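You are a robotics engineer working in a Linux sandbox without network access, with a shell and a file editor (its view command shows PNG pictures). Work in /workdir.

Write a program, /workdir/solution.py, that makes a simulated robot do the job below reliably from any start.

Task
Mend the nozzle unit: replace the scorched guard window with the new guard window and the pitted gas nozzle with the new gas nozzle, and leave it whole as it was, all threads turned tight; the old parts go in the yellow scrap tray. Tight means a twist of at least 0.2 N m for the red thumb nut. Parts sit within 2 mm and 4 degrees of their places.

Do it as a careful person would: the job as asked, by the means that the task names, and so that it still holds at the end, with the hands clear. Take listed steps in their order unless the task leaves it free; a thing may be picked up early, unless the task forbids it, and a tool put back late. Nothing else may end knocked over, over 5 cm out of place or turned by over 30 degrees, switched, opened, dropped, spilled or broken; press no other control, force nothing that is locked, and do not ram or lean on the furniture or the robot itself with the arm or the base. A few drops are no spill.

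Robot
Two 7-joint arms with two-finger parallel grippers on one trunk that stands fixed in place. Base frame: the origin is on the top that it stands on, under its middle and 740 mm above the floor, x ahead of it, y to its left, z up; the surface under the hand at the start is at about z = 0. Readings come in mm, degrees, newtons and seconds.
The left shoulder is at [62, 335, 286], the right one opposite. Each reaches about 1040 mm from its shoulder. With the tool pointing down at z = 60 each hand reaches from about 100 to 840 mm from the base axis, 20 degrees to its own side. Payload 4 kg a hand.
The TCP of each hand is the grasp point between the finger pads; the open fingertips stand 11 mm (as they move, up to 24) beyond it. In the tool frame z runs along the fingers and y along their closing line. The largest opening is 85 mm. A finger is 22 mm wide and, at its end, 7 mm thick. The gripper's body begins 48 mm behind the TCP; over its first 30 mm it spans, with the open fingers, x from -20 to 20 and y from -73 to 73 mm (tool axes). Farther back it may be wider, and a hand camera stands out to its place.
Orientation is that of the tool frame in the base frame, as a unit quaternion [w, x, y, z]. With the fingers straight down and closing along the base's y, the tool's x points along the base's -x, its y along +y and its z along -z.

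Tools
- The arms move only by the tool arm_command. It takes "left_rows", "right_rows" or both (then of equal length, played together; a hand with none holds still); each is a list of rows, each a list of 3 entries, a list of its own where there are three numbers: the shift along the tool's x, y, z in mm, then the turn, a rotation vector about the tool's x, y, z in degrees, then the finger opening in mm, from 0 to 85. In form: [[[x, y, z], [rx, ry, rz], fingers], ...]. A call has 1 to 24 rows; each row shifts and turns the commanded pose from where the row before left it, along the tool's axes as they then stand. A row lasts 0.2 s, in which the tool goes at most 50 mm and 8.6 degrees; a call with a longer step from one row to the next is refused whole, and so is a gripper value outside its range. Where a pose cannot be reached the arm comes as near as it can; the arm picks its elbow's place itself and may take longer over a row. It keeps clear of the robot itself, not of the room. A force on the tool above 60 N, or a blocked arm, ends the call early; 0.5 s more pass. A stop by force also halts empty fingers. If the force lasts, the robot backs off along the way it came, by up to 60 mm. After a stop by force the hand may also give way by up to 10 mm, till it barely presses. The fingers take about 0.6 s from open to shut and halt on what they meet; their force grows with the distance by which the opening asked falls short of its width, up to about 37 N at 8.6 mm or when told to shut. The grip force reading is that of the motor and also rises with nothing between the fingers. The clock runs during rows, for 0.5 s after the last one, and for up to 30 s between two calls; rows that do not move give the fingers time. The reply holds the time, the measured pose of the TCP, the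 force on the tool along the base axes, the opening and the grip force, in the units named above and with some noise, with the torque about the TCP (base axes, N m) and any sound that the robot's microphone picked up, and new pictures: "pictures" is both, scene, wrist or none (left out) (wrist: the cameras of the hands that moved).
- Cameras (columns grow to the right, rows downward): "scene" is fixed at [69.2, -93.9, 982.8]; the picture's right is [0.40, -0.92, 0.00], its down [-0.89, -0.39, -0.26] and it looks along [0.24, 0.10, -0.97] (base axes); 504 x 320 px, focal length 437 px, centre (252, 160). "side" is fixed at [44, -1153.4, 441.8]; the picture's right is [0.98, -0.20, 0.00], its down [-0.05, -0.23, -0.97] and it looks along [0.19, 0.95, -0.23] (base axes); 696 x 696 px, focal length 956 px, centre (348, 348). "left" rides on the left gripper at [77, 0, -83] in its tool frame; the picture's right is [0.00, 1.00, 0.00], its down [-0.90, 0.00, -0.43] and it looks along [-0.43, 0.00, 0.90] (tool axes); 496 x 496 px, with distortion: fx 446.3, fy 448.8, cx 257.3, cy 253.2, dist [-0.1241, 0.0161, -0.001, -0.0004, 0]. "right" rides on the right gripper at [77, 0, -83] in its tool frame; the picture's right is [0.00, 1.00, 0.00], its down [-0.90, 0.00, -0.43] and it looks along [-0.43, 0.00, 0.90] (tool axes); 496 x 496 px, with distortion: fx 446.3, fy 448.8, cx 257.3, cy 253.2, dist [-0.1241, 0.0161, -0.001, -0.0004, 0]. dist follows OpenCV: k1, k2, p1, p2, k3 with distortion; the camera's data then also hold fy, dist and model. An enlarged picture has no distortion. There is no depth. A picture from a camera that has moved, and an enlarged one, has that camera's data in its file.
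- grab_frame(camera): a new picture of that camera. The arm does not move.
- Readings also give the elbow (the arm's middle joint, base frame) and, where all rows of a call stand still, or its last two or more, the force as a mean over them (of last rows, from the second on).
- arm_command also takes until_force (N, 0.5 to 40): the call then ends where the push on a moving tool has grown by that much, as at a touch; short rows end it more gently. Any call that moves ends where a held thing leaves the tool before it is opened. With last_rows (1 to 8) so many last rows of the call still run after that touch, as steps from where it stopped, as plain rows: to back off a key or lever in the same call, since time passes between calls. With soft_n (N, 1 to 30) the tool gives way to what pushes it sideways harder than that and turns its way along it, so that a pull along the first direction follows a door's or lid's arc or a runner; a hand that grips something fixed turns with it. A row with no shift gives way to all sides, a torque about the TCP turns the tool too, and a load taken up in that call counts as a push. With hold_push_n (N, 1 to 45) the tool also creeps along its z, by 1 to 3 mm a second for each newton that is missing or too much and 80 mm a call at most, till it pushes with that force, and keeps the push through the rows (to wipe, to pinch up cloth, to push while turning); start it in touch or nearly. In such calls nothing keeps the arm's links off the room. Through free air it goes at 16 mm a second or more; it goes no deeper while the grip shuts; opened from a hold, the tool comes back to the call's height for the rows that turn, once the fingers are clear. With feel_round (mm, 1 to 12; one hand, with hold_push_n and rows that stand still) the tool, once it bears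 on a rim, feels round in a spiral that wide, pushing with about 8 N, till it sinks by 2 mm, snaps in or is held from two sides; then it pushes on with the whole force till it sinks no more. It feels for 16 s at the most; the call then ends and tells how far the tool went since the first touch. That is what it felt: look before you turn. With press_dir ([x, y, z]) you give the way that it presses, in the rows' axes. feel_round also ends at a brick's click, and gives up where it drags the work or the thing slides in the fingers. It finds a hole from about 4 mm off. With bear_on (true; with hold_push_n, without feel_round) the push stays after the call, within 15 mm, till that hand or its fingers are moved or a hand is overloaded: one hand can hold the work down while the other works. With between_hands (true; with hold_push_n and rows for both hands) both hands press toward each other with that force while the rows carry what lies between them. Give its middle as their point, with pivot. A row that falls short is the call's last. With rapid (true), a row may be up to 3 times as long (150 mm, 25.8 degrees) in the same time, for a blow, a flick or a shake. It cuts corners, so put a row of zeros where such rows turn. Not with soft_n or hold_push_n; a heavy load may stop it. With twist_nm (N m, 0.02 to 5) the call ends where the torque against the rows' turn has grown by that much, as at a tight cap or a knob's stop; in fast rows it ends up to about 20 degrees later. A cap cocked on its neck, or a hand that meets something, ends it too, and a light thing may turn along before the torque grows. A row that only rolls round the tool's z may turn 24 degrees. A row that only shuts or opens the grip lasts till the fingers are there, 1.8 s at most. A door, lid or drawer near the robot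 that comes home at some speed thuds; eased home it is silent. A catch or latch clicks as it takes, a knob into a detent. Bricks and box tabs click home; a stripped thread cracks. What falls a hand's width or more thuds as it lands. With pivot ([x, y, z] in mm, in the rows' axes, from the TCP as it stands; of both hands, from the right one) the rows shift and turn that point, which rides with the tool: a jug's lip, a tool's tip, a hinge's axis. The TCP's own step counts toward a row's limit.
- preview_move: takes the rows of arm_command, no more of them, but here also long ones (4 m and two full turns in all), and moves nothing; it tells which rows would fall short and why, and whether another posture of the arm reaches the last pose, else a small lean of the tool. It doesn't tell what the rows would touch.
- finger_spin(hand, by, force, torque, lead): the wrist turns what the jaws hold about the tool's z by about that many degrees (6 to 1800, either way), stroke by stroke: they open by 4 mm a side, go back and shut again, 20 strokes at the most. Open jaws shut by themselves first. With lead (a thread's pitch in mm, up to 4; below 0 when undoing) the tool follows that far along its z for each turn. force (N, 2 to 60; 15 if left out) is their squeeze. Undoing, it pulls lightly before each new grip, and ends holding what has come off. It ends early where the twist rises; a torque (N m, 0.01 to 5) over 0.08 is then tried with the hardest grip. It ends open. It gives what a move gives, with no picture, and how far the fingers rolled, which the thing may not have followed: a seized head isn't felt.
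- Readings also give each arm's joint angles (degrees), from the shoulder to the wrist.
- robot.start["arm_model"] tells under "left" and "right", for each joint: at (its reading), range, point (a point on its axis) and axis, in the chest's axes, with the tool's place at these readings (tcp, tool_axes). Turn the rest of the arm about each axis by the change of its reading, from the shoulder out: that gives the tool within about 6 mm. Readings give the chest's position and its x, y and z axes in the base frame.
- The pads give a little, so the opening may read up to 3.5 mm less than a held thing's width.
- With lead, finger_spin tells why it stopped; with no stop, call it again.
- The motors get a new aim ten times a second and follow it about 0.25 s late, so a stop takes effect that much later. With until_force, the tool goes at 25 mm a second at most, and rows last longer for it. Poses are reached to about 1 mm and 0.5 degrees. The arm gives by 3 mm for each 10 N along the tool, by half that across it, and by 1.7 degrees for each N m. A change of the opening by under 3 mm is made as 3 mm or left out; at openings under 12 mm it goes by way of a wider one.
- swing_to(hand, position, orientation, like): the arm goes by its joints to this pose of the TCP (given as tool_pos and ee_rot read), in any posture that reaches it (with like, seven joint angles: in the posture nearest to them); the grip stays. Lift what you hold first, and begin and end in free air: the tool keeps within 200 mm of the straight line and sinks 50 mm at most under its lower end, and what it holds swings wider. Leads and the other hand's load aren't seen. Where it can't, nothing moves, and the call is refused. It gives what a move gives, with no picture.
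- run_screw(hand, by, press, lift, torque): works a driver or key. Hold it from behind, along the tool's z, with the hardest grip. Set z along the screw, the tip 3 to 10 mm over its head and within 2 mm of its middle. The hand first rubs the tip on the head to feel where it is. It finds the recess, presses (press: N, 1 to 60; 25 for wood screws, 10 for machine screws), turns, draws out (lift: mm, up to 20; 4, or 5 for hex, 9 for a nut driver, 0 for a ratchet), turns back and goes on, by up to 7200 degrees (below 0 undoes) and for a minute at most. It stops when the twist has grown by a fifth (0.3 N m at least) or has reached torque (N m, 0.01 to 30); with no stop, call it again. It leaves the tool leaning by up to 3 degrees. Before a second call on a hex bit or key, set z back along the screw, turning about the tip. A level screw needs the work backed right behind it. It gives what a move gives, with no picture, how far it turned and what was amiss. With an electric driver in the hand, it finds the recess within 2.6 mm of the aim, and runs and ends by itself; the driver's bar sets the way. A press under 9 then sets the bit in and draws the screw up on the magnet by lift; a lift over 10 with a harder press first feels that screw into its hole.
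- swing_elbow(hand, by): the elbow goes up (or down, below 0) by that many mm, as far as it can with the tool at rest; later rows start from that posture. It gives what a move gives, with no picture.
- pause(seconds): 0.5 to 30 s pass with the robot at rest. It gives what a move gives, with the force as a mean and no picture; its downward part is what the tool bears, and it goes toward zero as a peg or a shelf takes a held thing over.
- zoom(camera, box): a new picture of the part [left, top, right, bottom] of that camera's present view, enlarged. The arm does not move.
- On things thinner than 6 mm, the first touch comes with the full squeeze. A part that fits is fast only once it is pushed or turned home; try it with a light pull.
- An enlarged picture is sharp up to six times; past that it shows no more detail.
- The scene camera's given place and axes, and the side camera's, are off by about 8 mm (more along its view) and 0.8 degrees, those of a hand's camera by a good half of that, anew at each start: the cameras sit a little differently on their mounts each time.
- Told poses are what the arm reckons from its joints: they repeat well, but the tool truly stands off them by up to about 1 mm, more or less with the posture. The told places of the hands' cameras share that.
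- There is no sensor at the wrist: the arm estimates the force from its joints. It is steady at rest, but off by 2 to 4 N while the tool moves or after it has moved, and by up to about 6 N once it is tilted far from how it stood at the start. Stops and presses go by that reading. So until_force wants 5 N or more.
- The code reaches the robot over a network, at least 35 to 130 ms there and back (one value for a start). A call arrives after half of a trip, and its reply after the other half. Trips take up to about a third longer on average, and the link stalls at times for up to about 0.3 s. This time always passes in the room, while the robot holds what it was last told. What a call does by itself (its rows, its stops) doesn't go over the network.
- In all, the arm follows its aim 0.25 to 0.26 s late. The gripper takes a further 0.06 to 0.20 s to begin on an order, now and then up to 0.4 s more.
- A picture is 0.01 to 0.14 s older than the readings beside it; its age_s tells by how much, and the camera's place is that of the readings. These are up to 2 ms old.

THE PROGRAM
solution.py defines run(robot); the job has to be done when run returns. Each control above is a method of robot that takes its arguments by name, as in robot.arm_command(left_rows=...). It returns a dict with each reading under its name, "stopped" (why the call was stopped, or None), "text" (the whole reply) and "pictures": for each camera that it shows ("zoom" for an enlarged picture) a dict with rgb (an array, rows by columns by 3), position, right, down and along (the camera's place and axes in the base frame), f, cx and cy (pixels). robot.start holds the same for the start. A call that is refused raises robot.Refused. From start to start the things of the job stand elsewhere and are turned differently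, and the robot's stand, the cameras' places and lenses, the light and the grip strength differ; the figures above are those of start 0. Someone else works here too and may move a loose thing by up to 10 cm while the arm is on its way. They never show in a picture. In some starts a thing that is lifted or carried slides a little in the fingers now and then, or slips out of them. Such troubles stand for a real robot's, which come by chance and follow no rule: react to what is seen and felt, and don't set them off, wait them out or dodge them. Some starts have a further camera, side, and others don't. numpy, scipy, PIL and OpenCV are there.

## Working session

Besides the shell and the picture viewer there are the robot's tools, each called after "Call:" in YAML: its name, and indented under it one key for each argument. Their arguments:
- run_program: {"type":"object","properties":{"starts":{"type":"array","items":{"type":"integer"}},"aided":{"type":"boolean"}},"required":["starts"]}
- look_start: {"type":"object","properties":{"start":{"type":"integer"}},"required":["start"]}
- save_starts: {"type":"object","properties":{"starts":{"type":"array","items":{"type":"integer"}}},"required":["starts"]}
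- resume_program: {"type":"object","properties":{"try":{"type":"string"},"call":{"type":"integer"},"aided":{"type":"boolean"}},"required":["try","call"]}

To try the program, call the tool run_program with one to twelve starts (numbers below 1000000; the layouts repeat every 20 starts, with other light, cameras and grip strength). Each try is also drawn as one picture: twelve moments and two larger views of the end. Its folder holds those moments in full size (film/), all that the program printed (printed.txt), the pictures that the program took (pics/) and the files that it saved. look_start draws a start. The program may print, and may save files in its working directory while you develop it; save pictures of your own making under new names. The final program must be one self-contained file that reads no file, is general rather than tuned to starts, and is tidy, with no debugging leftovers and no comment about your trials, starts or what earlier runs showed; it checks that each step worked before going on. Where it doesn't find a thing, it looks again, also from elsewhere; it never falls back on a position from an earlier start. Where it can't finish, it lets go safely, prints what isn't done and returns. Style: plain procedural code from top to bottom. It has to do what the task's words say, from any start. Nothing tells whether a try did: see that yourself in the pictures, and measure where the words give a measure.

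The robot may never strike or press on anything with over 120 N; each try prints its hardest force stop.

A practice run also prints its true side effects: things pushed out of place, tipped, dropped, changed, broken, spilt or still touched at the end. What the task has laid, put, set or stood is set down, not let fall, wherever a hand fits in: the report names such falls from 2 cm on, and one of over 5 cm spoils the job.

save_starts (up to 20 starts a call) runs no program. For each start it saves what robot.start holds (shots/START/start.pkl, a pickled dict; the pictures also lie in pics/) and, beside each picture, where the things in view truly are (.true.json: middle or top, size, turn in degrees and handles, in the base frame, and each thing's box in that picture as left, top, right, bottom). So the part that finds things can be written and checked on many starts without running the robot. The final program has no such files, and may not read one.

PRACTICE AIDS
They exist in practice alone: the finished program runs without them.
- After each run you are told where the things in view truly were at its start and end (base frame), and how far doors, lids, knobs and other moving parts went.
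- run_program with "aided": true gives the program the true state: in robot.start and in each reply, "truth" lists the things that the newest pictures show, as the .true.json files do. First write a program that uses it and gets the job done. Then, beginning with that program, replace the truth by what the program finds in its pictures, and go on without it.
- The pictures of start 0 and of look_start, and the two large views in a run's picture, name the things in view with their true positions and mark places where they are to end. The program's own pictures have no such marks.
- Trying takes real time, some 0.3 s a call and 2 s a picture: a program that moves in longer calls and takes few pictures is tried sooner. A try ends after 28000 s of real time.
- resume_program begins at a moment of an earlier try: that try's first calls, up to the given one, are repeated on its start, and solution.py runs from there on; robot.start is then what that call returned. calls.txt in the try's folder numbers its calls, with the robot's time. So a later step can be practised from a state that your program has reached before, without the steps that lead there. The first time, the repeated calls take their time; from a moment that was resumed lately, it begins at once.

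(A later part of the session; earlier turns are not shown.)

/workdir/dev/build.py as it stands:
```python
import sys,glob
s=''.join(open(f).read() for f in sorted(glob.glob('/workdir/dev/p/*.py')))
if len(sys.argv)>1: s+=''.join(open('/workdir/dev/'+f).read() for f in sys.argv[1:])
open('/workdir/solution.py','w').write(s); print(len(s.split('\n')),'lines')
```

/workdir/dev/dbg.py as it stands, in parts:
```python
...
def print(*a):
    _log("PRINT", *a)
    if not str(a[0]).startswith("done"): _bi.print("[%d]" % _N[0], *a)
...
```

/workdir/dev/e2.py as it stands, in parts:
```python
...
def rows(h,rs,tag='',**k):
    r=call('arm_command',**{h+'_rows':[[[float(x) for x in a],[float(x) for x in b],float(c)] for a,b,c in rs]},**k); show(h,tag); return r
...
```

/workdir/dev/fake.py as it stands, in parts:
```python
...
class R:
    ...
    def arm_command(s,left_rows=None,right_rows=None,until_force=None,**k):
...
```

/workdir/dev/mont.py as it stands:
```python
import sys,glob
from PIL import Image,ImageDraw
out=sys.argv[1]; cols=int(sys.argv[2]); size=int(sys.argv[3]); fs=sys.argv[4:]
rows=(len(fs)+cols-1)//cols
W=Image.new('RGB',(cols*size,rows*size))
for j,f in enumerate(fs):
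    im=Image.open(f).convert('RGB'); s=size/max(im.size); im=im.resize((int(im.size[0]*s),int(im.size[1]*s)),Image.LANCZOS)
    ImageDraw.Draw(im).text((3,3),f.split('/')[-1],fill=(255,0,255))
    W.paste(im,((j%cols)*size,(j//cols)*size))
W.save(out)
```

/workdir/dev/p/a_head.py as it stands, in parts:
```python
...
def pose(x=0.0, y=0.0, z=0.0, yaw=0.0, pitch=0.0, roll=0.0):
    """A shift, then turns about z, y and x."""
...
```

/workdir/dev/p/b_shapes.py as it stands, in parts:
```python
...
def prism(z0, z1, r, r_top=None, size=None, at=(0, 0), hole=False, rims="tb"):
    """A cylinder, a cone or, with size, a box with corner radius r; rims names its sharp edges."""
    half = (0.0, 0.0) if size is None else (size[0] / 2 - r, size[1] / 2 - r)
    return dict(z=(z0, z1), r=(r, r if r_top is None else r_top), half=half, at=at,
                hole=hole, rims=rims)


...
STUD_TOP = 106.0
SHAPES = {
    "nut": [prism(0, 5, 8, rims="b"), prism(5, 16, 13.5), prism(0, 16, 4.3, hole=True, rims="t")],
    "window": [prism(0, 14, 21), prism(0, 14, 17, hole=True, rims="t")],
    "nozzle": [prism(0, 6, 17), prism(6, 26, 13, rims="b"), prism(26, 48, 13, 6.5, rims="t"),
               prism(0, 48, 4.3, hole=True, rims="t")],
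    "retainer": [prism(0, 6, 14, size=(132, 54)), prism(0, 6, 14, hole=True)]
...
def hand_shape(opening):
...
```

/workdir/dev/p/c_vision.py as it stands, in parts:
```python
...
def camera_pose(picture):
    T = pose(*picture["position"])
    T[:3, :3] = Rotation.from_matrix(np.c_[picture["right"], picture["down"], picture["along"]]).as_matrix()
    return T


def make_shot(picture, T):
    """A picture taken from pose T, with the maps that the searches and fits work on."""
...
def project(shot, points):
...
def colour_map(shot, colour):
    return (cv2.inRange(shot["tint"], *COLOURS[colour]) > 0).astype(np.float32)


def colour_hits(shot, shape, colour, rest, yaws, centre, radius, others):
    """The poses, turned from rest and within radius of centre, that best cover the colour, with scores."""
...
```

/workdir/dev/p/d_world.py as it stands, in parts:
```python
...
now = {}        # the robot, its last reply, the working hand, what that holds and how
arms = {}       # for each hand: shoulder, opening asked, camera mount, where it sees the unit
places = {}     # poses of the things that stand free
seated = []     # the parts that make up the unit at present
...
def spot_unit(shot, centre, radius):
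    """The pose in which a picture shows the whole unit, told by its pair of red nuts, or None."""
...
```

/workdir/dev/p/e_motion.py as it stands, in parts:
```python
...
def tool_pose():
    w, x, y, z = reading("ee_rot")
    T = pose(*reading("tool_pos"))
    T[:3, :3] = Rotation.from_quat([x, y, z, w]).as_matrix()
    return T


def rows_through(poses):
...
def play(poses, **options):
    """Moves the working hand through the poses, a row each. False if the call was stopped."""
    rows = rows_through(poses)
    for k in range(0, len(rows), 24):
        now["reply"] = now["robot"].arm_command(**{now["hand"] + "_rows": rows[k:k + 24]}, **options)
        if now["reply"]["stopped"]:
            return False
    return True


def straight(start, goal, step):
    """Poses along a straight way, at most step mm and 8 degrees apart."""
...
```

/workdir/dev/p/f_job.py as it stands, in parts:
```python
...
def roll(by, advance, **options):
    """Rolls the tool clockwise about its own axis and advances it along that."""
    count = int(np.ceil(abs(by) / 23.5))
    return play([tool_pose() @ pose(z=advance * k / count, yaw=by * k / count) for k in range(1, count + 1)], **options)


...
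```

```bash
cd /workdir && cut -c1-260 runs/008_start0/log.txt; head -30 runs/008_start1/log.txt | cut -c1-260; ls runs/008_start0 runs/008_start0/pics
```

```text
  0    0.0 survey
  0    0.0   park
  2    5.5       * L arm_comma 24  <188.6 643.8 382.2|-5.5 -0.1 179.8> o 85.1 F [-0.8 -0.1  1.8] Tz 0.06 j7 77  
  3    6.5       * L arm_comma 2  <165.2 653.2 379.9|1.9 0.0 179.8> o 85.1 F [ 1.  -0.8  1. ] Tz 0.15 j7 74  
  3    6.5     travel <165.1 653.4 380.0|2.0 0.0 180.0> ->  True  cpu 0.0
  4    7.4     * L swing_elb 0 {'by': 300} <165.4 653.1 380.1|1.8 0.0 179.9> o 85.1 F [ 1.  -0.9  1. ] Tz 0.15 j7 74  
  4    7.4   -> park None  
  4    7.4   park
  6   12.9       * R arm_comma 24  <188.0 -647.6 381.1|5.7 0.1 -179.9> o 85.1 F [1.4 0.4 1. ] Tz 0.05 j7 75  
  7   13.8       * R arm_comma 2  <165.3 -652.7 381.0|-1.9 0.1 -179.9> o 85.1 F [ 1.8 -0.3  0.6] Tz 0.03 j7 71  
  7   13.8     travel <165.1 -653.4 380.0|-2.0 0.0 180.0> ->  True  cpu 0.0
  8   14.7     * R swing_elb 0 {'by': 300} <165.6 -652.7 380.8|-1.9 0.1 -179.9> o 85.1 F [ 1.9 -0.3  0.6] Tz 0.02 j7 71  
  8   14.7   -> park None  
  8   14.7   park
  9   15.6     * R swing_elb 0 {'by': 300} <165.6 -652.7 380.9|-1.9 0.1 -179.9> o 85.1 F [ 1.6 -0.4  0.7] Tz 0.02 j7 71  
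  9   15.6   -> park None  
 10   15.6   * grab_frame
 10   15.6   spot_unit shot (400,0) ->  None  cpu 0.1
 10   15.6   look_over [400.   0.   0.] 320
 12   21.4       * R arm_comma 24  <469.2 -40.1 321.9|-29.9 -0.7 180.0> o 85.1 F [ 1.6 -0.3  1.1] Tz 0.08 j7 -71  
 13   22.2       * R arm_comma 1  <469.4 -41.5 319.4|-29.8 -0.4 -179.9> o 85.1 F [2.1 0.4 1.5] Tz 0.03 j7 -71  
 13   22.2     travel <469.5 -40.1 320.0|-30.0 0.0 180.0> ->  True  cpu 0.1
 14   22.9     * R arm_comma 1 {'pictures': 'wrist'} <469.5 -41.4 319.5|-29.8 -0.4 -179.9> o 85.1 F [2.1 0.4 1.5] Tz 0.05 j7 -71  
 14   22.9   -> look_over shot  
 14   22.9   spot_unit shot [400.   0.   0.] ->  None  cpu 0.0
 14   22.9   look_over [190.   0.   0.] 320
 16   25.3       * R arm_comma 8  <258.8 -39.5 320.6|-30.0 0.0 180.0> o 85.1 F [2.2 0.6 2.3] Tz 0.04 j7 -88  
 16   25.3     travel <259.5 -40.1 320.0|-30.0 0.0 180.0> ->  True  cpu 0.0
 17   26.1     * R arm_comma 1 {'pictures': 'wrist'} <259.2 -39.3 320.6|-30.0 0.1 180.0> o 85.1 F [2.1 0.7 2.5] Tz 0.05 j7 -88  
 17   26.1   -> look_over shot  
 17   26.1   spot_unit shot [190.   0.   0.] ->  None  cpu 0.0
 17   26.1   look_over [ 400. -210.    0.] 320
 19   28.9       * R arm_comma 10  <469.1 -251.0 319.7|-30.0 0.3 -179.9> o 85.1 F [0.7 1.7 1.4] Tz 0.00 j7 -42  
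 19   28.9     travel <469.5 -250.1 320.0|-30.0 0.0 180.0> ->  True  cpu 0.0
 20   29.7     * R arm_comma 1 {'pictures': 'wrist'} <469.0 -250.2 319.7|-30.0 0.1 180.0> o 85.1 F [0.6 1.7 1.3] Tz -0.01 j7 -42  
 20   29.7   -> look_over shot  
 20   29.7   spot_unit shot [ 400. -210.    0.] ->  <275.5 -18.1 -8.7|90.1 0.2 0.0>  cpu 0.2
 20   29.7     measure shot leaflet ->  (<532.5 -29.2 132.5|-82.3 -0.0 63.0>,1.64)  raw 0.86 cpu 0.0
 20   29.7     measure shot leaflet ->  (None,0)  raw 0.35 cpu 0.0
 20   29.7     measure shot leaflet ->  (<419.6 -23.5 132.5|97.7 0.0 63.0>,1.19)  raw 0.48 cpu 0.0
 20   29.7     measure shot leaflet ->  (<523.4 37.6 132.5|-82.3 -0.0 63.0>,1.29)  raw 0.52 cpu 0.0
 20   29.7   spot shot leaflet ->  True <532.5 -29.2 132.5|-82.3 -0.0 63.0> cpu 1.0
 20   29.7   calibrate left <275.5 -18.1 0.0|90.1 0.0 0.0>
 20   29.7     park
 22   35.1         * R arm_comma 17  <164.0 -652.0 380.2|-2.2 -0.1 179.9> o 85.1 F [1.9 1.7 0.5] Tz 0.02 j7 72  
 22   35.1       travel <165.1 -653.4 380.0|-2.0 0.0 180.0> ->  True  cpu 0.0
 23   36.0       * R swing_elb 0 {'by': 300} <163.9 -652.0 380.1|-2.2 -0.0 179.9> o 85.1 F [2.  1.7 0.5] Tz 0.01 j7 72  
 23   36.0     -> park None  
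 25   41.6       * L arm_comma 24  <286.5 5.0 234.4|-172.5 0.1 179.9> o 85.1 F [0.9 0.3 2. ] Tz 0.00 j7 110  
 26   42.6       * L arm_comma 2  <255.6 -17.6 222.0|179.9 -0.1 -180.0> o 85.1 F [-0.4 -0.7  0.6] Tz 0.06 j7 110  
 26   42.6     travel <254.7 -18.1 225.0|180.0 0.0 180.0> ->  True  cpu 0.1
 27   43.3     * L arm_comma 1 {'pictures': 'wrist'} <255.9 -17.4 222.1|180.0 -0.1 180.0> o 85.1 F [-0.3 -0.8  0.6] Tz 0.05 j7 111  
 27   43.3     spot_unit shot [275.5 -18.1] ->  None  cpu 0.0
 29   47.7       * L arm_comma 18  <286.1 -36.2 224.7|-59.9 0.2 -179.9> o 85.1 F [-0.3 -1.1  1.4] Tz 0.07 j7 2  
 29   47.7     travel <285.9 -36.1 225.0|-60.0 0.0 180.0> ->  True  cpu 0.1
 30   48.5     * L arm_comma 1 {'pictures': 'wrist'} <286.1 -36.1 224.8|-60.0 0.2 -179.9> o 85.1 F [-0.2 -1.1  1.3] Tz 0.07 j7 2  
 30   48.5     spot_unit shot [275.5 -18.1] ->  None  cpu 0.0
 32   52.9       * L arm_comma 18  <285.3 -0.4 224.5|59.7 0.1 179.9> o 85.1 F [ 0.9 -0.2  0.8] Tz 0.13 j7 -106  
 32   52.9     travel <285.9 -0.1 225.0|60.0 0.0 180.0> ->  True  cpu 0.0
 33   53.7     * L arm_comma 1 {'pictures': 'wrist'} <285.4 -0.3 224.4|59.7 0.1 179.9> o 85.1 F [ 0.9 -0.1  0.8] Tz 0.12 j7 -105  
 33   53.7     spot_unit shot [275.5 -18.1] ->  None  cpu 0.0
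 33   53.7   -> calibrate False <0.1 33.4 108.5|-89.9 25.5 -0.1><275.5 -18.1 0.0|90.1 0.0 0.0> 
 33   53.7   calibrate left <275.5 -18.1 0.0|90.1 0.0 0.0>
 35   59.3       * L arm_comma 24  <262.9 -13.4 225.2|-117.7 0.4 180.0> o 85.1 F [ 1.9 -1.3  0.2] Tz 0.04 j7 55  
 36   61.7       * L arm_comma 9  <254.8 -17.8 225.2|-179.7 -0.1 179.9> o 85.1 F [-1.   0.1  0.9] Tz 0.05 j7 111  
 36   61.7     travel <254.7 -18.1 225.0|180.0 0.0 180.0> ->  True  cpu 0.0
 37   62.5     * L arm_comma 1 {'pictures': 'wrist'} <255.2 -17.7 224.9|-179.5 -0.1 179.9> o 85.1 F [-1.   0.3  0.9] Tz 0.04 j7 111  
 37   62.5     spot_unit shot [275.5 -18.1] ->  None  cpu 0.0
 39   66.8       * L arm_comma 18  <285.8 -36.0 224.8|-59.7 0.1 -179.9> o 85.1 F [-0.8 -0.1 -0.3] Tz -0.04 j7 3  
 39   66.8     travel <285.9 -36.1 225.0|-60.0 0.0 180.0> ->  True  cpu 0.1
 40   67.6     * L arm_comma 1 {'pictures': 'wrist'} <285.8 -36.0 224.8|-59.9 0.1 -179.9> o 85.1 F [-0.7 -0.1 -0.3] Tz -0.04 j7 3  
 40   67.6     spot_unit shot [275.5 -18.1] ->  None  cpu 0.0
 42   72.0       * L arm_comma 18  <285.5 -0.4 224.7|59.7 0.1 179.9> o 85.1 F [-0.4 -0.2  1.4] Tz 0.06 j7 -104  
 42   72.0     travel <285.9 -0.1 225.0|60.0 0.0 180.0> ->  True  cpu 0.0
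 43   72.8     * L arm_comma 1 {'pictures': 'wrist'} <285.6 -0.4 224.8|59.7 0.1 179.9> o 85.1 F [-0.5 -0.3  1.5] Tz 0.06 j7 -104  
 43   72.8     spot_unit shot [275.5 -18.1] ->  None  cpu 0.0
 43   72.8   -> calibrate False <0.1 33.4 108.5|-89.9 25.5 -0.1><275.5 -18.1 0.0|90.1 0.0 0.0> 
 43   72.8 PRINT stopped: the left hand's camera gives no clear view of the unit
 43   72.8 PRINT not done: first nut to aside, second nut to aside, retainer to aside, old nozzle to tray, block to aside, old window to tray, new window to unit, block to unit, new nozzle to unit, retainer to unit, first nut to unit, second nut to unit
 43   72.8 park
 45   78.3     * L arm_comma 24  <163.6 652.9 380.4|2.1 0.1 179.9> o 85.1 F [ 0.5 -1.2  1. ] Tz 0.12 j7 75  
 45   78.3   travel <165.1 653.4 380.0|2.0 0.0 180.0> ->  True  cpu 0.0
 46   79.2   * L swing_elb 0 {'by': 300} <163.7 652.9 380.4|2.1 0.2 179.9> o 85.1 F [ 0.5 -1.2  1.1] Tz 0.11 j7 75  
 46   79.2 -> park None  
  0    0.0 survey
  0    0.0   park
  2    5.5       * L arm_comma 24  <183.7 649.6 379.7|-5.3 -0.3 179.9> o 85.3 F [ 0.2 -0.8  0.7] Tz -0.11 j7 72  
  3    6.5       * L arm_comma 2  <165.3 653.4 379.6|1.9 0.1 -180.0> o 85.3 F [ 1.4 -0.9 -0.4] Tz -0.03 j7 68  
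  3    6.5     travel <165.0 653.5 380.0|2.0 0.0 180.0> ->  True  cpu 0.0
  4    7.4     * L swing_elb 0 {'by': 300} <165.4 653.5 379.5|1.8 0.2 179.9> o 85.3 F [ 1.4 -0.8 -0.3] Tz -0.02 j7 68  
  4    7.4   -> park None  
  4    7.4   park
  6   13.1       * R arm_comma 24  <190.3 -645.5 379.4|5.5 0.1 179.9> o 85.3 F [-1.6  1.3  1.3] Tz -0.02 j7 76  
  7   14.1       * R arm_comma 2  <165.5 -653.0 379.5|-1.9 0.2 179.8> o 85.3 F [-2.2 -1.1 -0.6] Tz -0.13 j7 72  
  7   14.1     travel <165.0 -653.3 380.0|-2.0 0.0 180.0> ->  True  cpu 0.0
  8   14.9     * R swing_elb 0 {'by': 300} <165.4 -653.1 379.6|-1.8 0.2 179.8> o 85.3 F [-2.2 -1.1 -0.7] Tz -0.12 j7 72  
  8   14.9   -> park None  
  8   14.9   park
  9   15.8     * R swing_elb 0 {'by': 300} <165.4 -653.1 379.5|-1.8 0.2 179.8> o 85.3 F [-2.2 -1.2 -0.6] Tz -0.12 j7 72  
  9   15.8   -> park None  
 10   15.8   * grab_frame
 10   15.8   spot_unit shot (400,0) ->  None  cpu 0.0
 10   15.8   look_over [400.   0.   0.] 320
 12   21.6       * R arm_comma 24  <469.8 -40.1 325.9|-29.7 0.1 -179.8> o 85.3 F [-1.8 -0.4  1.5] Tz -0.13 j7 -62  
 13   22.4       * R arm_comma 1  <469.5 -40.5 324.0|-30.2 -0.1 -179.9> o 85.3 F [-1.9  0.1 -0.5] Tz -0.05 j7 -62  
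 13   22.4     travel <469.5 -40.1 320.0|-30.0 0.0 180.0> ->  True  cpu 0.0
 14   23.2     * R arm_comma 1 {'pictures': 'wrist'} <469.5 -40.5 324.2|-30.2 -0.1 -179.9> o 85.3 F [-2.   0.1 -0.5] Tz -0.05 j7 -62  
 14   23.2   -> look_over shot  
 14   23.2   spot_unit shot [400.   0.   0.] ->  None  cpu 0.0
 14   23.2   look_over [190.   0.   0.] 320
 16   25.6       * R arm_comma 8  <259.0 -41.0 319.4|-29.7 -0.1 -179.6> o 85.3 F [-2.5  0.2 -0.2] Tz -0.19 j7 -85  
 16   25.6     travel <259.5 -40.1 320.0|-30.0 0.0 180.0> ->  True  cpu 0.0
 17   26.4     * R arm_comma 1 {'pictures': 'wrist'} <259.5 -40.9 319.3|-29.7 -0.2 -179.7> o 85.3 F [-2.5  0.2 -0.2] Tz -0.20 j7 -85  
 17   26.4   -> look_over shot  
runs/008_start0:
calls.txt
film
film.png
log.txt
pics
printed.txt
shots.pkl
solution.py

runs/008_start0/pics:
000_left.json
000_left.png
000_right.json
000_right.png
000_scene.json
000_scene.png
000_side.json
000_side.png
012_scene.json
012_scene.png
017_right.json
017_right.png
020_right.json
020_right.png
024_right.json
024_right.png
033_left.json
033_left.png
037_left.json
037_left.png
041_left.json
041_left.png
046_left.json
046_left.png
050_left.json
050_left.png
054_left.json
054_left.png
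```

```bash
cd /workdir && head -20 runs/008_start0/calls.txt | cut -c1-150; cat > dev/off.py <<'E'
import sys,pickle,json,glob,time
exec(''.join(open(f).read() for f in sorted(glob.glob('/workdir/dev/p/*.py'))))
from PIL import Image
np.set_printoptions(precision=2,suppress=True,linewidth=200)
def load_pic(path):
    d=json.load(open(path[:-4]+'.json')); d['rgb']=np.array(Image.open(path).convert('RGB')); return d
def load_shots(run): return pickle.load(open(f'/workdir/runs/{run}/shots.pkl','rb'))
def restore(s):
    p=dict(s['pic']); p['rgb']=cv2.imdecode(p['rgb'],-1); shot=make_shot(p,s['T']); shot.update(rgb=p['rgb'],tool=s['tool'],fingers=[(hand_shape(max(s['opening'],0))[:6],s['tool'])])
    places.clear(); places.update(s['places']); seated[:]=s['seated']; now.update({'hand':s['hand'],'held':s['held'],'in hand':s['in_hand']}); arms[s['hand']]=dict(unit=s['unit'])
    T=s['tool']; now['reply']={s['hand']+'_tool_pos':T[:3,3],s['hand']+'_ee_rot':np.roll(Rotation.from_matrix(T[:3,:3]).as_quat(),1),s['hand']+'_opening':s['opening']}
    return shot
def draw(shot,pts=None,s=1,col=(0,255,0),im=None):
    if im is None: im=cv2.resize(shot['rgb'],None,fx=s,fy=s,interpolation=cv2.INTER_CUBIC)
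    if pts is not None:
        for u,v in project(shot,pts): cv2.circle(im,(int(round((u+.5)*s-.5)),int(round((v+.5)*s-.5))),int(s>1.5),col,-1)
    return im
def save(ims,cols,out='/workdir/dev/a.png'):
    ims=list(ims)
    while len(ims)%cols: ims.append(ims[0]*0)
    Image.fromarray(np.vstack([np.hstack(ims[i:i+cols]) for i in range(0,len(ims),cols)])).save(out)
def S(x):
    if x is None: return 'None'
    e=Rotation.from_matrix(x[:3,:3]).as_euler('ZYX',degrees=True); return "<%.1f %.1f %.1f|%.1f %.1f %.1f>"%(*x[:3,3],*e)
E
cat > dev/t6.py <<'E'
exec(open('/workdir/dev/off.py').read())
ims=[]
for s in load_shots('008_start0')[:6]:
    shot=restore(s)
    hits=colour_hits(shot,SHAPES['nut'],'red',pose(z=98),[0.0],(285,-20),110,shot['fingers'])
    print(s['n'],[(S(T),round(sc,2)) for T,sc in hits[:4]])
    im=draw(shot); im[colour_map(shot,'red')>0]=(0,255,255); ims.append(im)
save(ims,3)
E
python3 dev/t6.py; python3 dev/mont.py dev/b.png 2 504 runs/008_start[0-3]/pics/012_scene.png
```

```text
1 0.1 s preview_move
2 5.5 s arm_command
3 6.5 s arm_command
4 7.4 s swing_elbow
5 7.5 s preview_move
6 12.9 s arm_command
7 13.8 s arm_command
8 14.7 s swing_elbow
9 15.6 s swing_elbow
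10 15.7 s grab_frame
11 16.0 s preview_move
12 21.4 s arm_command
13 22.2 s arm_command
14 22.9 s arm_command
15 23.1 s preview_move
16 25.3 s arm_command
17 26.1 s arm_command
18 26.3 s preview_move
19 28.9 s arm_command
20 29.7 s arm_command
14 [('<285.0 30.0 98.0|0.0 0.0 0.0>', np.float64(0.53)), ('<285.0 -70.0 98.0|0.0 0.0 0.0>', np.float64(0.47)), ('<270.0 -65.0 98.0|0.0 0.0 0.0>', np.float64(0.27))]
17 [('<277.5 30.0 98.0|0.0 0.0 0.0>', np.float64(0.43)), ('<277.5 -72.5 98.0|0.0 0.0 0.0>', np.float64(0.33)), ('<267.5 -62.5 98.0|0.0 0.0 0.0>', np.float64(0.31)), ('<267.5 40.0 98.0|0.0 0.0 0.0>', np.float64(0.29))]
20 [('<285.0 22.5 98.0|0.0 0.0 0.0>', np.float64(0.58)), ('<285.0 -80.0 98.0|0.0 0.0 0.0>', np.float64(0.52)), ('<292.5 12.5 98.0|0.0 0.0 0.0>', np.float64(0.3))]
27 [('<282.5 -72.5 98.0|0.0 0.0 0.0>', np.float64(0.51)), ('<282.5 30.0 98.0|0.0 0.0 0.0>', np.float64(0.44))]
30 [('<287.5 30.0 98.0|0.0 0.0 0.0>', np.float64(0.47)), ('<287.5 -75.0 98.0|0.0 0.0 0.0>', np.float64(0.39)), ('<277.5 -65.0 98.0|0.0 0.0 0.0>', np.float64(0.3))]
33 [('<285.0 -67.5 98.0|0.0 0.0 0.0>', np.float64(0.51)), ('<285.0 35.0 98.0|0.0 0.0 0.0>', np.float64(0.36)), ('<272.5 40.0 98.0|0.0 0.0 0.0>', np.float64(0.28)), ('<272.5 25.0 98.0|0.0 0.0 0.0>', np.float64(0.27))]
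```

View /workdir/dev/a.png

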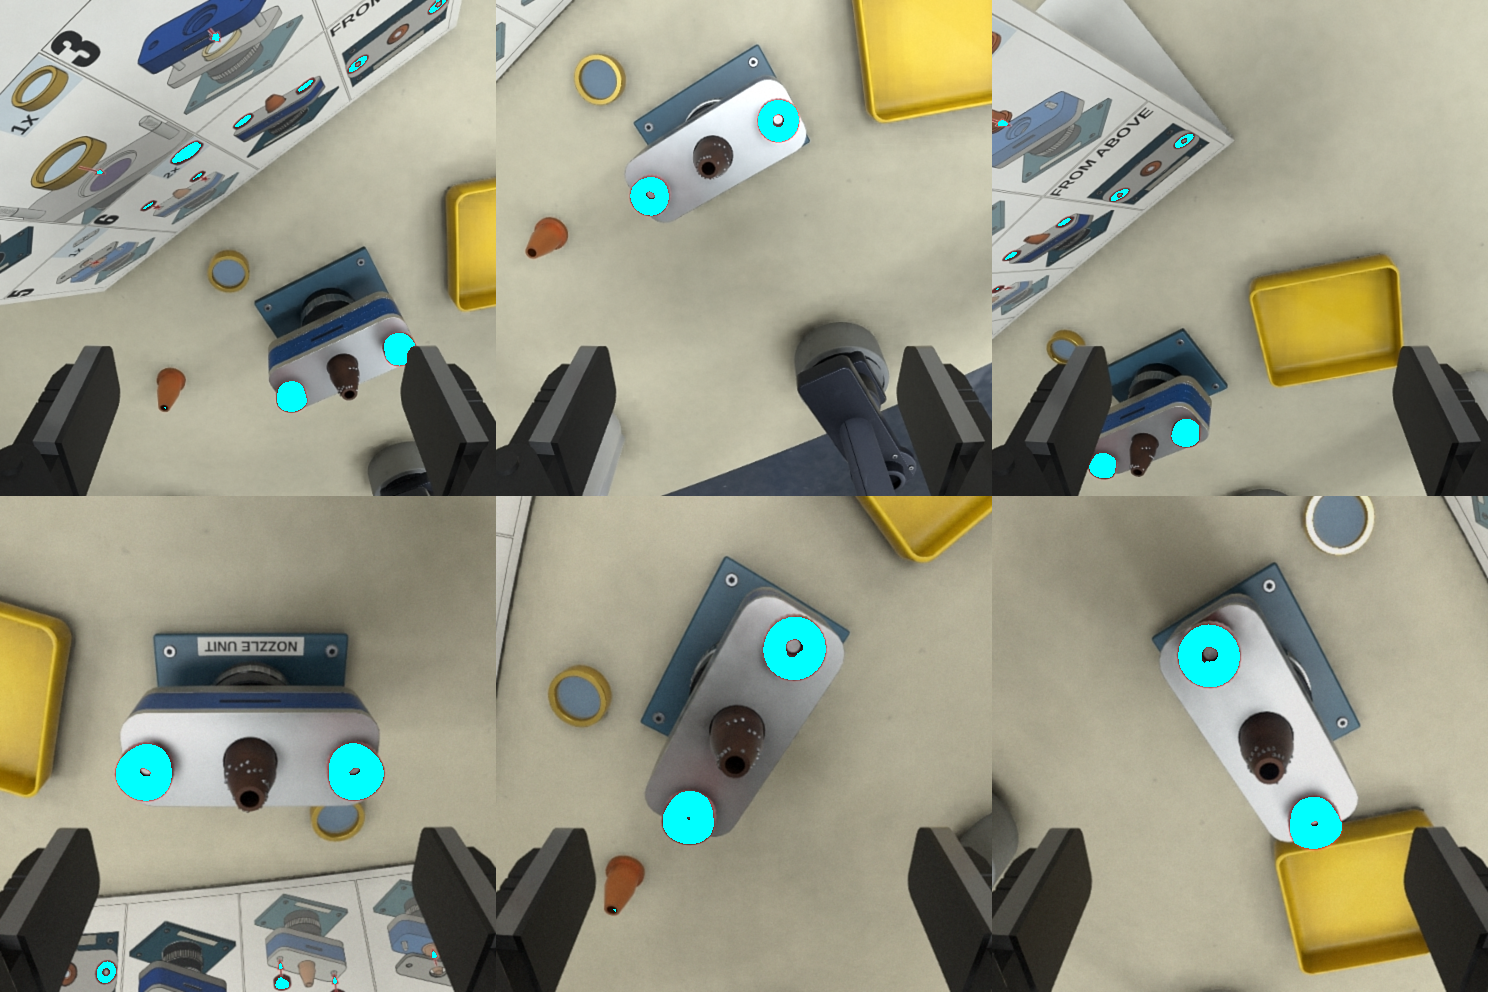

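View /workdir/dev/b.png

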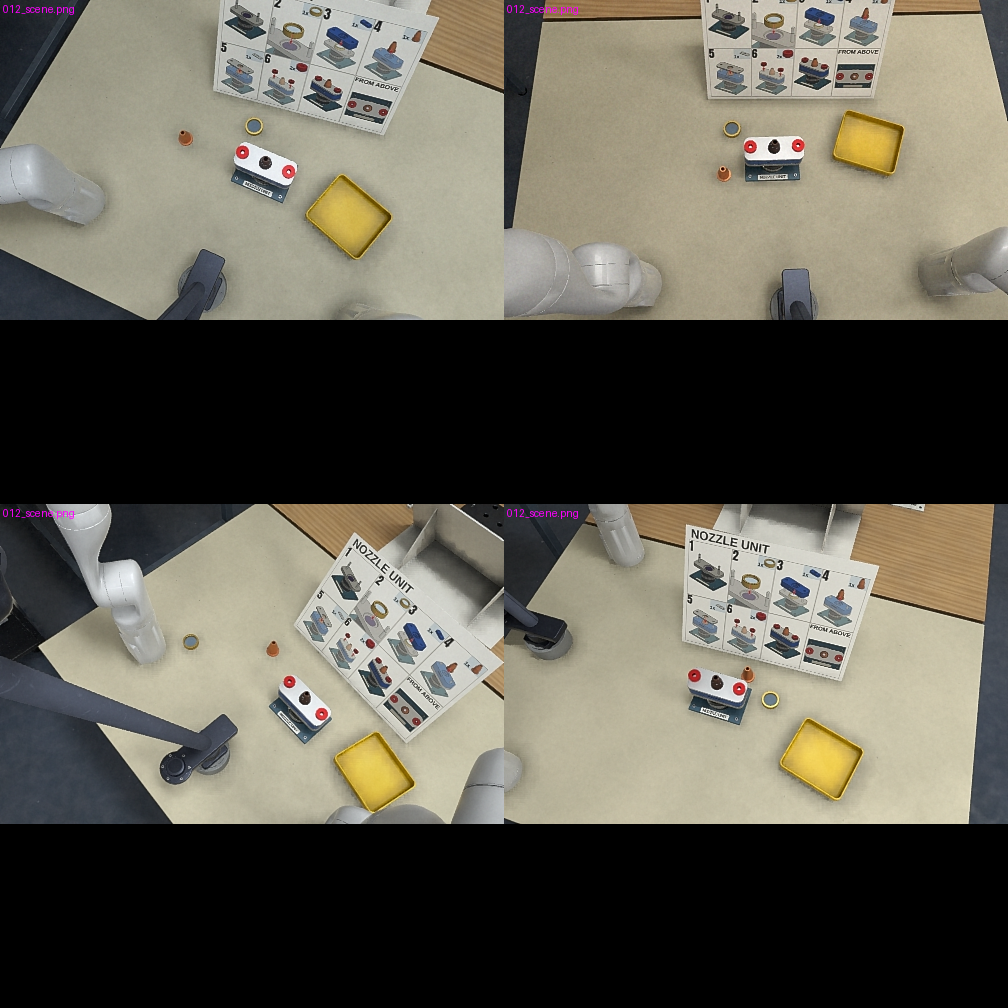

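```bash
cd /workdir && python3 - <<'E'
p='dev/p/b_shapes.py'; s=open(p).read()
s=s.replace('"nut": [prism(0, 5, 8, rims="b"), prism(5, 16, 13.5),','"nut": [prism(5, 16, 13.5), prism(0, 5, 8, rims="b"),')
s=s.replace('SHAPES = {\n','# Each shape begins with its widest prism; holes follow what they are cut from.\nSHAPES = {\n')
open(p,'w').write(s)
p='dev/p/e_motion.py'; s=open(p).read()
s=s.replace('''    rows = rows_through(poses)
    for k in range(0, len(rows), 24):
        now["reply"] = now["robot"].arm_command(**{now["hand"] + "_rows": rows[k:k + 24]}, **options)
        if now["reply"]["stopped"]:
            return False
    return True
''','''    now["reply"] = now["robot"].arm_command(**{now["hand"] + "_rows": rows_through(poses[:24])}, **options)
    if now["reply"]["stopped"]:
        return False
    return len(poses) <= 24 or play(straight(tool_pose(), poses[24], 48) + poses[25:], **options)
''')
open(p,'w').write(s)
E
cat > dev/t6.py <<'E'
exec(open('/workdir/dev/off.py').read())
for s in load_shots('008_start0')[:6]:
    shot=restore(s)
    hits=colour_hits(shot,SHAPES['nut'],'red',pose(z=98),[0.0],(285,-20),110,shot['fingers'])
    print(s['n'],[round(float(sc),2) for T,sc in hits[:4]],S(spot_unit(shot,(285,-20),110)))
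for i in range(20):
    st=pickle.load(open(f'/workdir/shots/{i}/start.pkl','rb')); p=st['pictures']['scene']; shot=make_shot(p,camera_pose(p))
    hits=colour_hits(shot,SHAPES['nut'],'red',pose(z=98),[0.0],(400,0),500,[])
    print(i,[round(float(sc),2) for T,sc in hits[:8]],S(spot_unit(shot,(400,0),500)))
E
python3 dev/t6.py; python3 dev/build.py dbg.py
```

```text
14 [0.83, 0.77, 0.46, 0.43] <274.5 -18.5 -9.0|90.1 0.2 0.6>
17 [0.93, 0.92, 0.38, 0.32] <276.2 -17.5 -8.7|90.2 0.2 -0.1>
20 [0.83, 0.78, 0.52, 0.46] <273.3 -16.1 -10.9|-90.0 0.1 -0.2>
27 [0.92, 0.89, 0.45, 0.41] <283.3 -22.4 2.5|-90.0 -0.5 -0.1>
30 [0.98, 0.83, 0.47, 0.36] <288.2 -21.3 2.6|-90.0 -0.1 0.5>
33 [0.95, 0.86, 0.48, 0.34] <284.6 -18.0 2.2|90.0 -0.1 0.2>
0 [0.88, 0.83, 0.39, 0.35, 0.26] <294.1 -25.6 -3.0|89.9 0.1 0.1>
1 [0.94, 0.88, 0.4, 0.29] <325.3 43.4 -5.9|90.5 -0.2 -0.1>
2 [0.88, 0.87, 0.4, 0.32, 0.25] <223.3 -62.9 -5.9|-91.0 0.1 0.0>
3 [0.9, 0.89, 0.44, 0.38, 0.38] <466.6 -19.2 0.6|-0.5 -0.1 0.0>
4 [0.88, 0.88, 0.42, 0.28, 0.26, 0.26, 0.25] <324.3 -18.7 -4.2|89.3 -0.1 0.2>
5 [0.88, 0.88, 0.42, 0.31, 0.3, 0.3, 0.26] <294.1 18.8 -4.8|-89.7 -0.4 -0.2>
6 [0.93, 0.86, 0.48, 0.32, 0.27, 0.25] <348.5 -63.4 -3.5|-89.6 0.1 -0.1>
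7 [0.88, 0.88, 0.35, 0.26, 0.26] <175.6 36.9 -2.6|-90.0 0.1 0.1>
8 [0.87, 0.82, 0.25] <328.7 -25.7 -6.7|-90.3 0.0 -0.1>
9 [0.88, 0.84, 0.32, 0.27] <280.9 135.1 -3.7|90.3 0.0 0.3>
10 [0.83, 0.72, 0.37, 0.31, 0.26] <338.2 -11.8 -10.5|-90.0 0.1 0.1>
11 [0.86, 0.85, 0.35, 0.27, 0.26] <339.0 -20.9 -3.4|-89.2 -0.0 0.2>
12 [0.86, 0.85, 0.41, 0.28, 0.26, 0.26] <329.4 -34.4 -4.8|89.9 0.0 -0.2>
13 [0.89, 0.88, 0.34, 0.34, 0.3] <323.4 -17.5 -5.2|-90.6 0.2 0.1>
14 [0.88, 0.84, 0.34, 0.28, 0.27, 0.26] <290.9 -32.8 4.8|-89.4 -0.1 0.3>
15 [0.89, 0.88, 0.39, 0.27, 0.27, 0.26] <278.2 11.6 -5.5|-90.6 -0.4 -0.5>
16 [0.82, 0.79, 0.32, 0.26, 0.26, 0.26] <250.6 -135.2 -7.3|90.3 0.0 -0.0>
17 [0.91, 0.9, 0.38, 0.32, 0.25] <340.2 -11.1 -6.5|90.5 0.0 0.2>
18 [0.9, 0.88, 0.34, 0.3, 0.28] <349.2 -13.2 -7.6|-90.5 0.0 -0.0>
19 [0.85, 0.84, 0.36, 0.3] <267.9 -23.3 -1.8|90.3 0.1 -0.1>
1298 lines
```

Call:
run_program:
  starts: [0,1,2,3]
  aided: true

```text
start 0: the program ran to its end; ended at 731 s after 433 calls; force stops 0; side effects: none; picture: runs/009_start0/film.png
truly, at the start (base frame, mm): new guard window middle [378.0, 48.0, 7.0], turned -26.0 degrees; cross jet block middle [285.0, -20.0, 79.0], turned -90.0 degrees; new gas nozzle middle [287.0, 184.0, 24.0], turned -98.0 degrees; nozzle retainer middle [285.0, -20.0, 95.0], turned -90.0 degrees; red thumb nut middle [285.0, 32.0, 106.0], turned -90.0 degrees; red thumb nut middle [285.0, -72.0, 106.0], turned -90.0 degrees; pitted gas nozzle middle [285.0, -20.0, 110.0], turned -90.0 degrees; yellow scrap tray top [267.0, -229.0, 4.0], turned -108.0 degrees; nozzle unit leaflet middle [548.0, -19.0, 133.0], turned -82.0 degrees; yellow scrap tray middle [267.0, -229.0, 15.0], turned -108.0 degrees
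truly, at the end (base frame, mm): new guard window middle [285.0, -20.0, 69.0], turned -26.0 degrees; cross jet block middle [285.0, -20.0, 79.0], turned -90.0 degrees; new gas nozzle middle [285.0, -20.0, 110.0], turned -98.0 degrees; nozzle retainer middle [285.0, -19.0, 95.0], turned -90.0 degrees; red thumb nut middle [285.0, 32.0, 106.0], turned 87.0 degrees; red thumb nut middle [285.0, -72.0, 106.0], turned -14.0 degrees; scorched guard window middle [258.0, -258.0, 11.0], turned -88.0 degrees; pitted gas nozzle middle [275.0, -198.0, 28.0], turned -129.0 degrees; yellow scrap tray top [267.0, -229.0, 4.0], turned -108.0 degrees
t=731 calls=433 cpu=25

start 1: the program ran to its end; ended at 860 s after 517 calls; force stops 0; side effects: none; picture: runs/009_start1/film.png
truly, at the start (base frame, mm): new guard window middle [420.0, 124.0, 7.0], turned -139.0 degrees; cross jet block middle [335.0, 30.0, 79.0], turned -90.0 degrees; new gas nozzle middle [306.0, 146.0, 24.0], turned 169.0 degrees; nozzle retainer middle [335.0, 30.0, 95.0], turned -90.0 degrees; red thumb nut middle [335.0, 82.0, 106.0], turned -90.0 degrees; red thumb nut middle [335.0, -22.0, 106.0], turned -90.0 degrees; pitted gas nozzle middle [335.0, 30.0, 110.0], turned -90.0 degrees; yellow scrap tray top [372.0, -204.0, 4.0], turned -110.0 degrees; yellow scrap tray middle [372.0, -204.0, 15.0], turned -110.0 degrees; nozzle unit leaflet middle [597.0, -28.0, 133.0], turned -91.0 degrees
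truly, at the end (base frame, mm): new guard window middle [335.0, 30.0, 69.0], turned -139.0 degrees; cross jet block middle [335.0, 30.0, 79.0], turned -90.0 degrees; new gas nozzle middle [335.0, 30.0, 110.0], turned 170.0 degrees; nozzle retainer middle [335.0, 30.0, 95.0], turned -90.0 degrees; red thumb nut middle [335.0, 82.0, 106.0], turned 71.0 degrees; red thumb nut middle [335.0, -22.0, 106.0], turned -27.0 degrees; scorched guard window middle [363.0, -232.0, 11.0], turned -90.0 degrees; pitted gas nozzle middle [384.0, -173.0, 28.0], turned -88.0 degrees; yellow scrap tray top [372.0, -204.0, 4.0], turned -110.0 degrees
[513] stopped: the second nut does not get tight
[513] not done: second nut to unit
t=860 calls=517 cpu=31

start 2: the program ran to its end; ended at 777 s after 447 calls; force stops 0; side effects: none; picture: runs/009_start2/film.png
truly, at the start (base frame, mm): new guard window middle [153.0, 266.0, 7.0], turned -1.0 degrees; cross jet block middle [235.0, -70.0, 79.0], turned -90.0 degrees; new gas nozzle middle [302.0, 103.0, 24.0], turned -161.0 degrees; nozzle retainer middle [235.0, -70.0, 95.0], turned -90.0 degrees; red thumb nut middle [235.0, -18.0, 106.0], turned -90.0 degrees; red thumb nut middle [235.0, -122.0, 106.0], turned -90.0 degrees; pitted gas nozzle middle [235.0, -70.0, 110.0], turned -90.0 degrees; yellow scrap tray top [258.0, -288.0, 4.0], turned -101.0 degrees; nozzle unit leaflet middle [481.0, -92.0, 133.0], turned -93.0 degrees; yellow scrap tray middle [258.0, -288.0, 15.0], turned -101.0 degrees
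truly, at the end (base frame, mm): new guard window middle [235.0, -70.0, 69.0], turned 93.0 degrees; cross jet block middle [235.0, -70.0, 79.0], turned -90.0 degrees; new gas nozzle middle [235.0, -71.0, 110.0], turned -162.0 degrees; nozzle retainer middle [235.0, -70.0, 95.0], turned -90.0 degrees; red thumb nut middle [235.0, -18.0, 106.0], turned 95.0 degrees; red thumb nut middle [235.0, -122.0, 106.0], turned -21.0 degrees; scorched guard window middle [252.0, -321.0, 11.0], turned -102.0 degrees; pitted gas nozzle middle [265.0, -257.0, 28.0], turned -101.0 degrees; yellow scrap tray top [258.0, -288.0, 4.0], turned -101.0 degrees
t=777 calls=447 cpu=26

start 3: the program ran to its end; ended at 761 s after 452 calls; force stops 0; side effects: none; picture: runs/009_start3/film.png
truly, at the start (base frame, mm): new guard window middle [586.0, 18.0, 7.0], turned -5.0 degrees; cross jet block middle [470.0, -15.0, 79.0], turned 0.0 degrees; new gas nozzle middle [514.0, 63.0, 24.0], turned 122.0 degrees; nozzle retainer middle [470.0, -15.0, 95.0], turned 0.0 degrees; red thumb nut middle [418.0, -15.0, 106.0], turned 0.0 degrees; red thumb nut middle [522.0, -15.0, 106.0], turned 0.0 degrees; pitted gas nozzle middle [470.0, -15.0, 110.0], turned 0.0 degrees; yellow scrap tray top [736.0, -84.0, 4.0], turned -15.0 degrees; nozzle unit leaflet middle [527.0, 208.0, 133.0], turned 2.0 degrees
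truly, at the end (base frame, mm): new guard window middle [470.0, -15.0, 69.0], turned -5.0 degrees; cross jet block middle [470.0, -15.0, 79.0], turned 0.0 degrees; new gas nozzle middle [471.0, -15.0, 110.0], turned 123.0 degrees; nozzle retainer middle [470.0, -16.0, 95.0], turned 0.0 degrees; red thumb nut middle [418.0, -15.0, 106.0], turned 179.0 degrees; red thumb nut middle [522.0, -15.0, 106.0], turned 37.0 degrees; scorched guard window middle [769.0, -92.0, 11.0], turned -12.0 degrees; pitted gas nozzle middle [708.0, -82.0, 28.0], turned 5.0 degrees; yellow scrap tray top [736.0, -84.0, 4.0], turned -15.0 degrees; bracket leaflet middle [470.0, 591.0, 133.0], turned 180.0 degrees
t=761 calls=452 cpu=25
```

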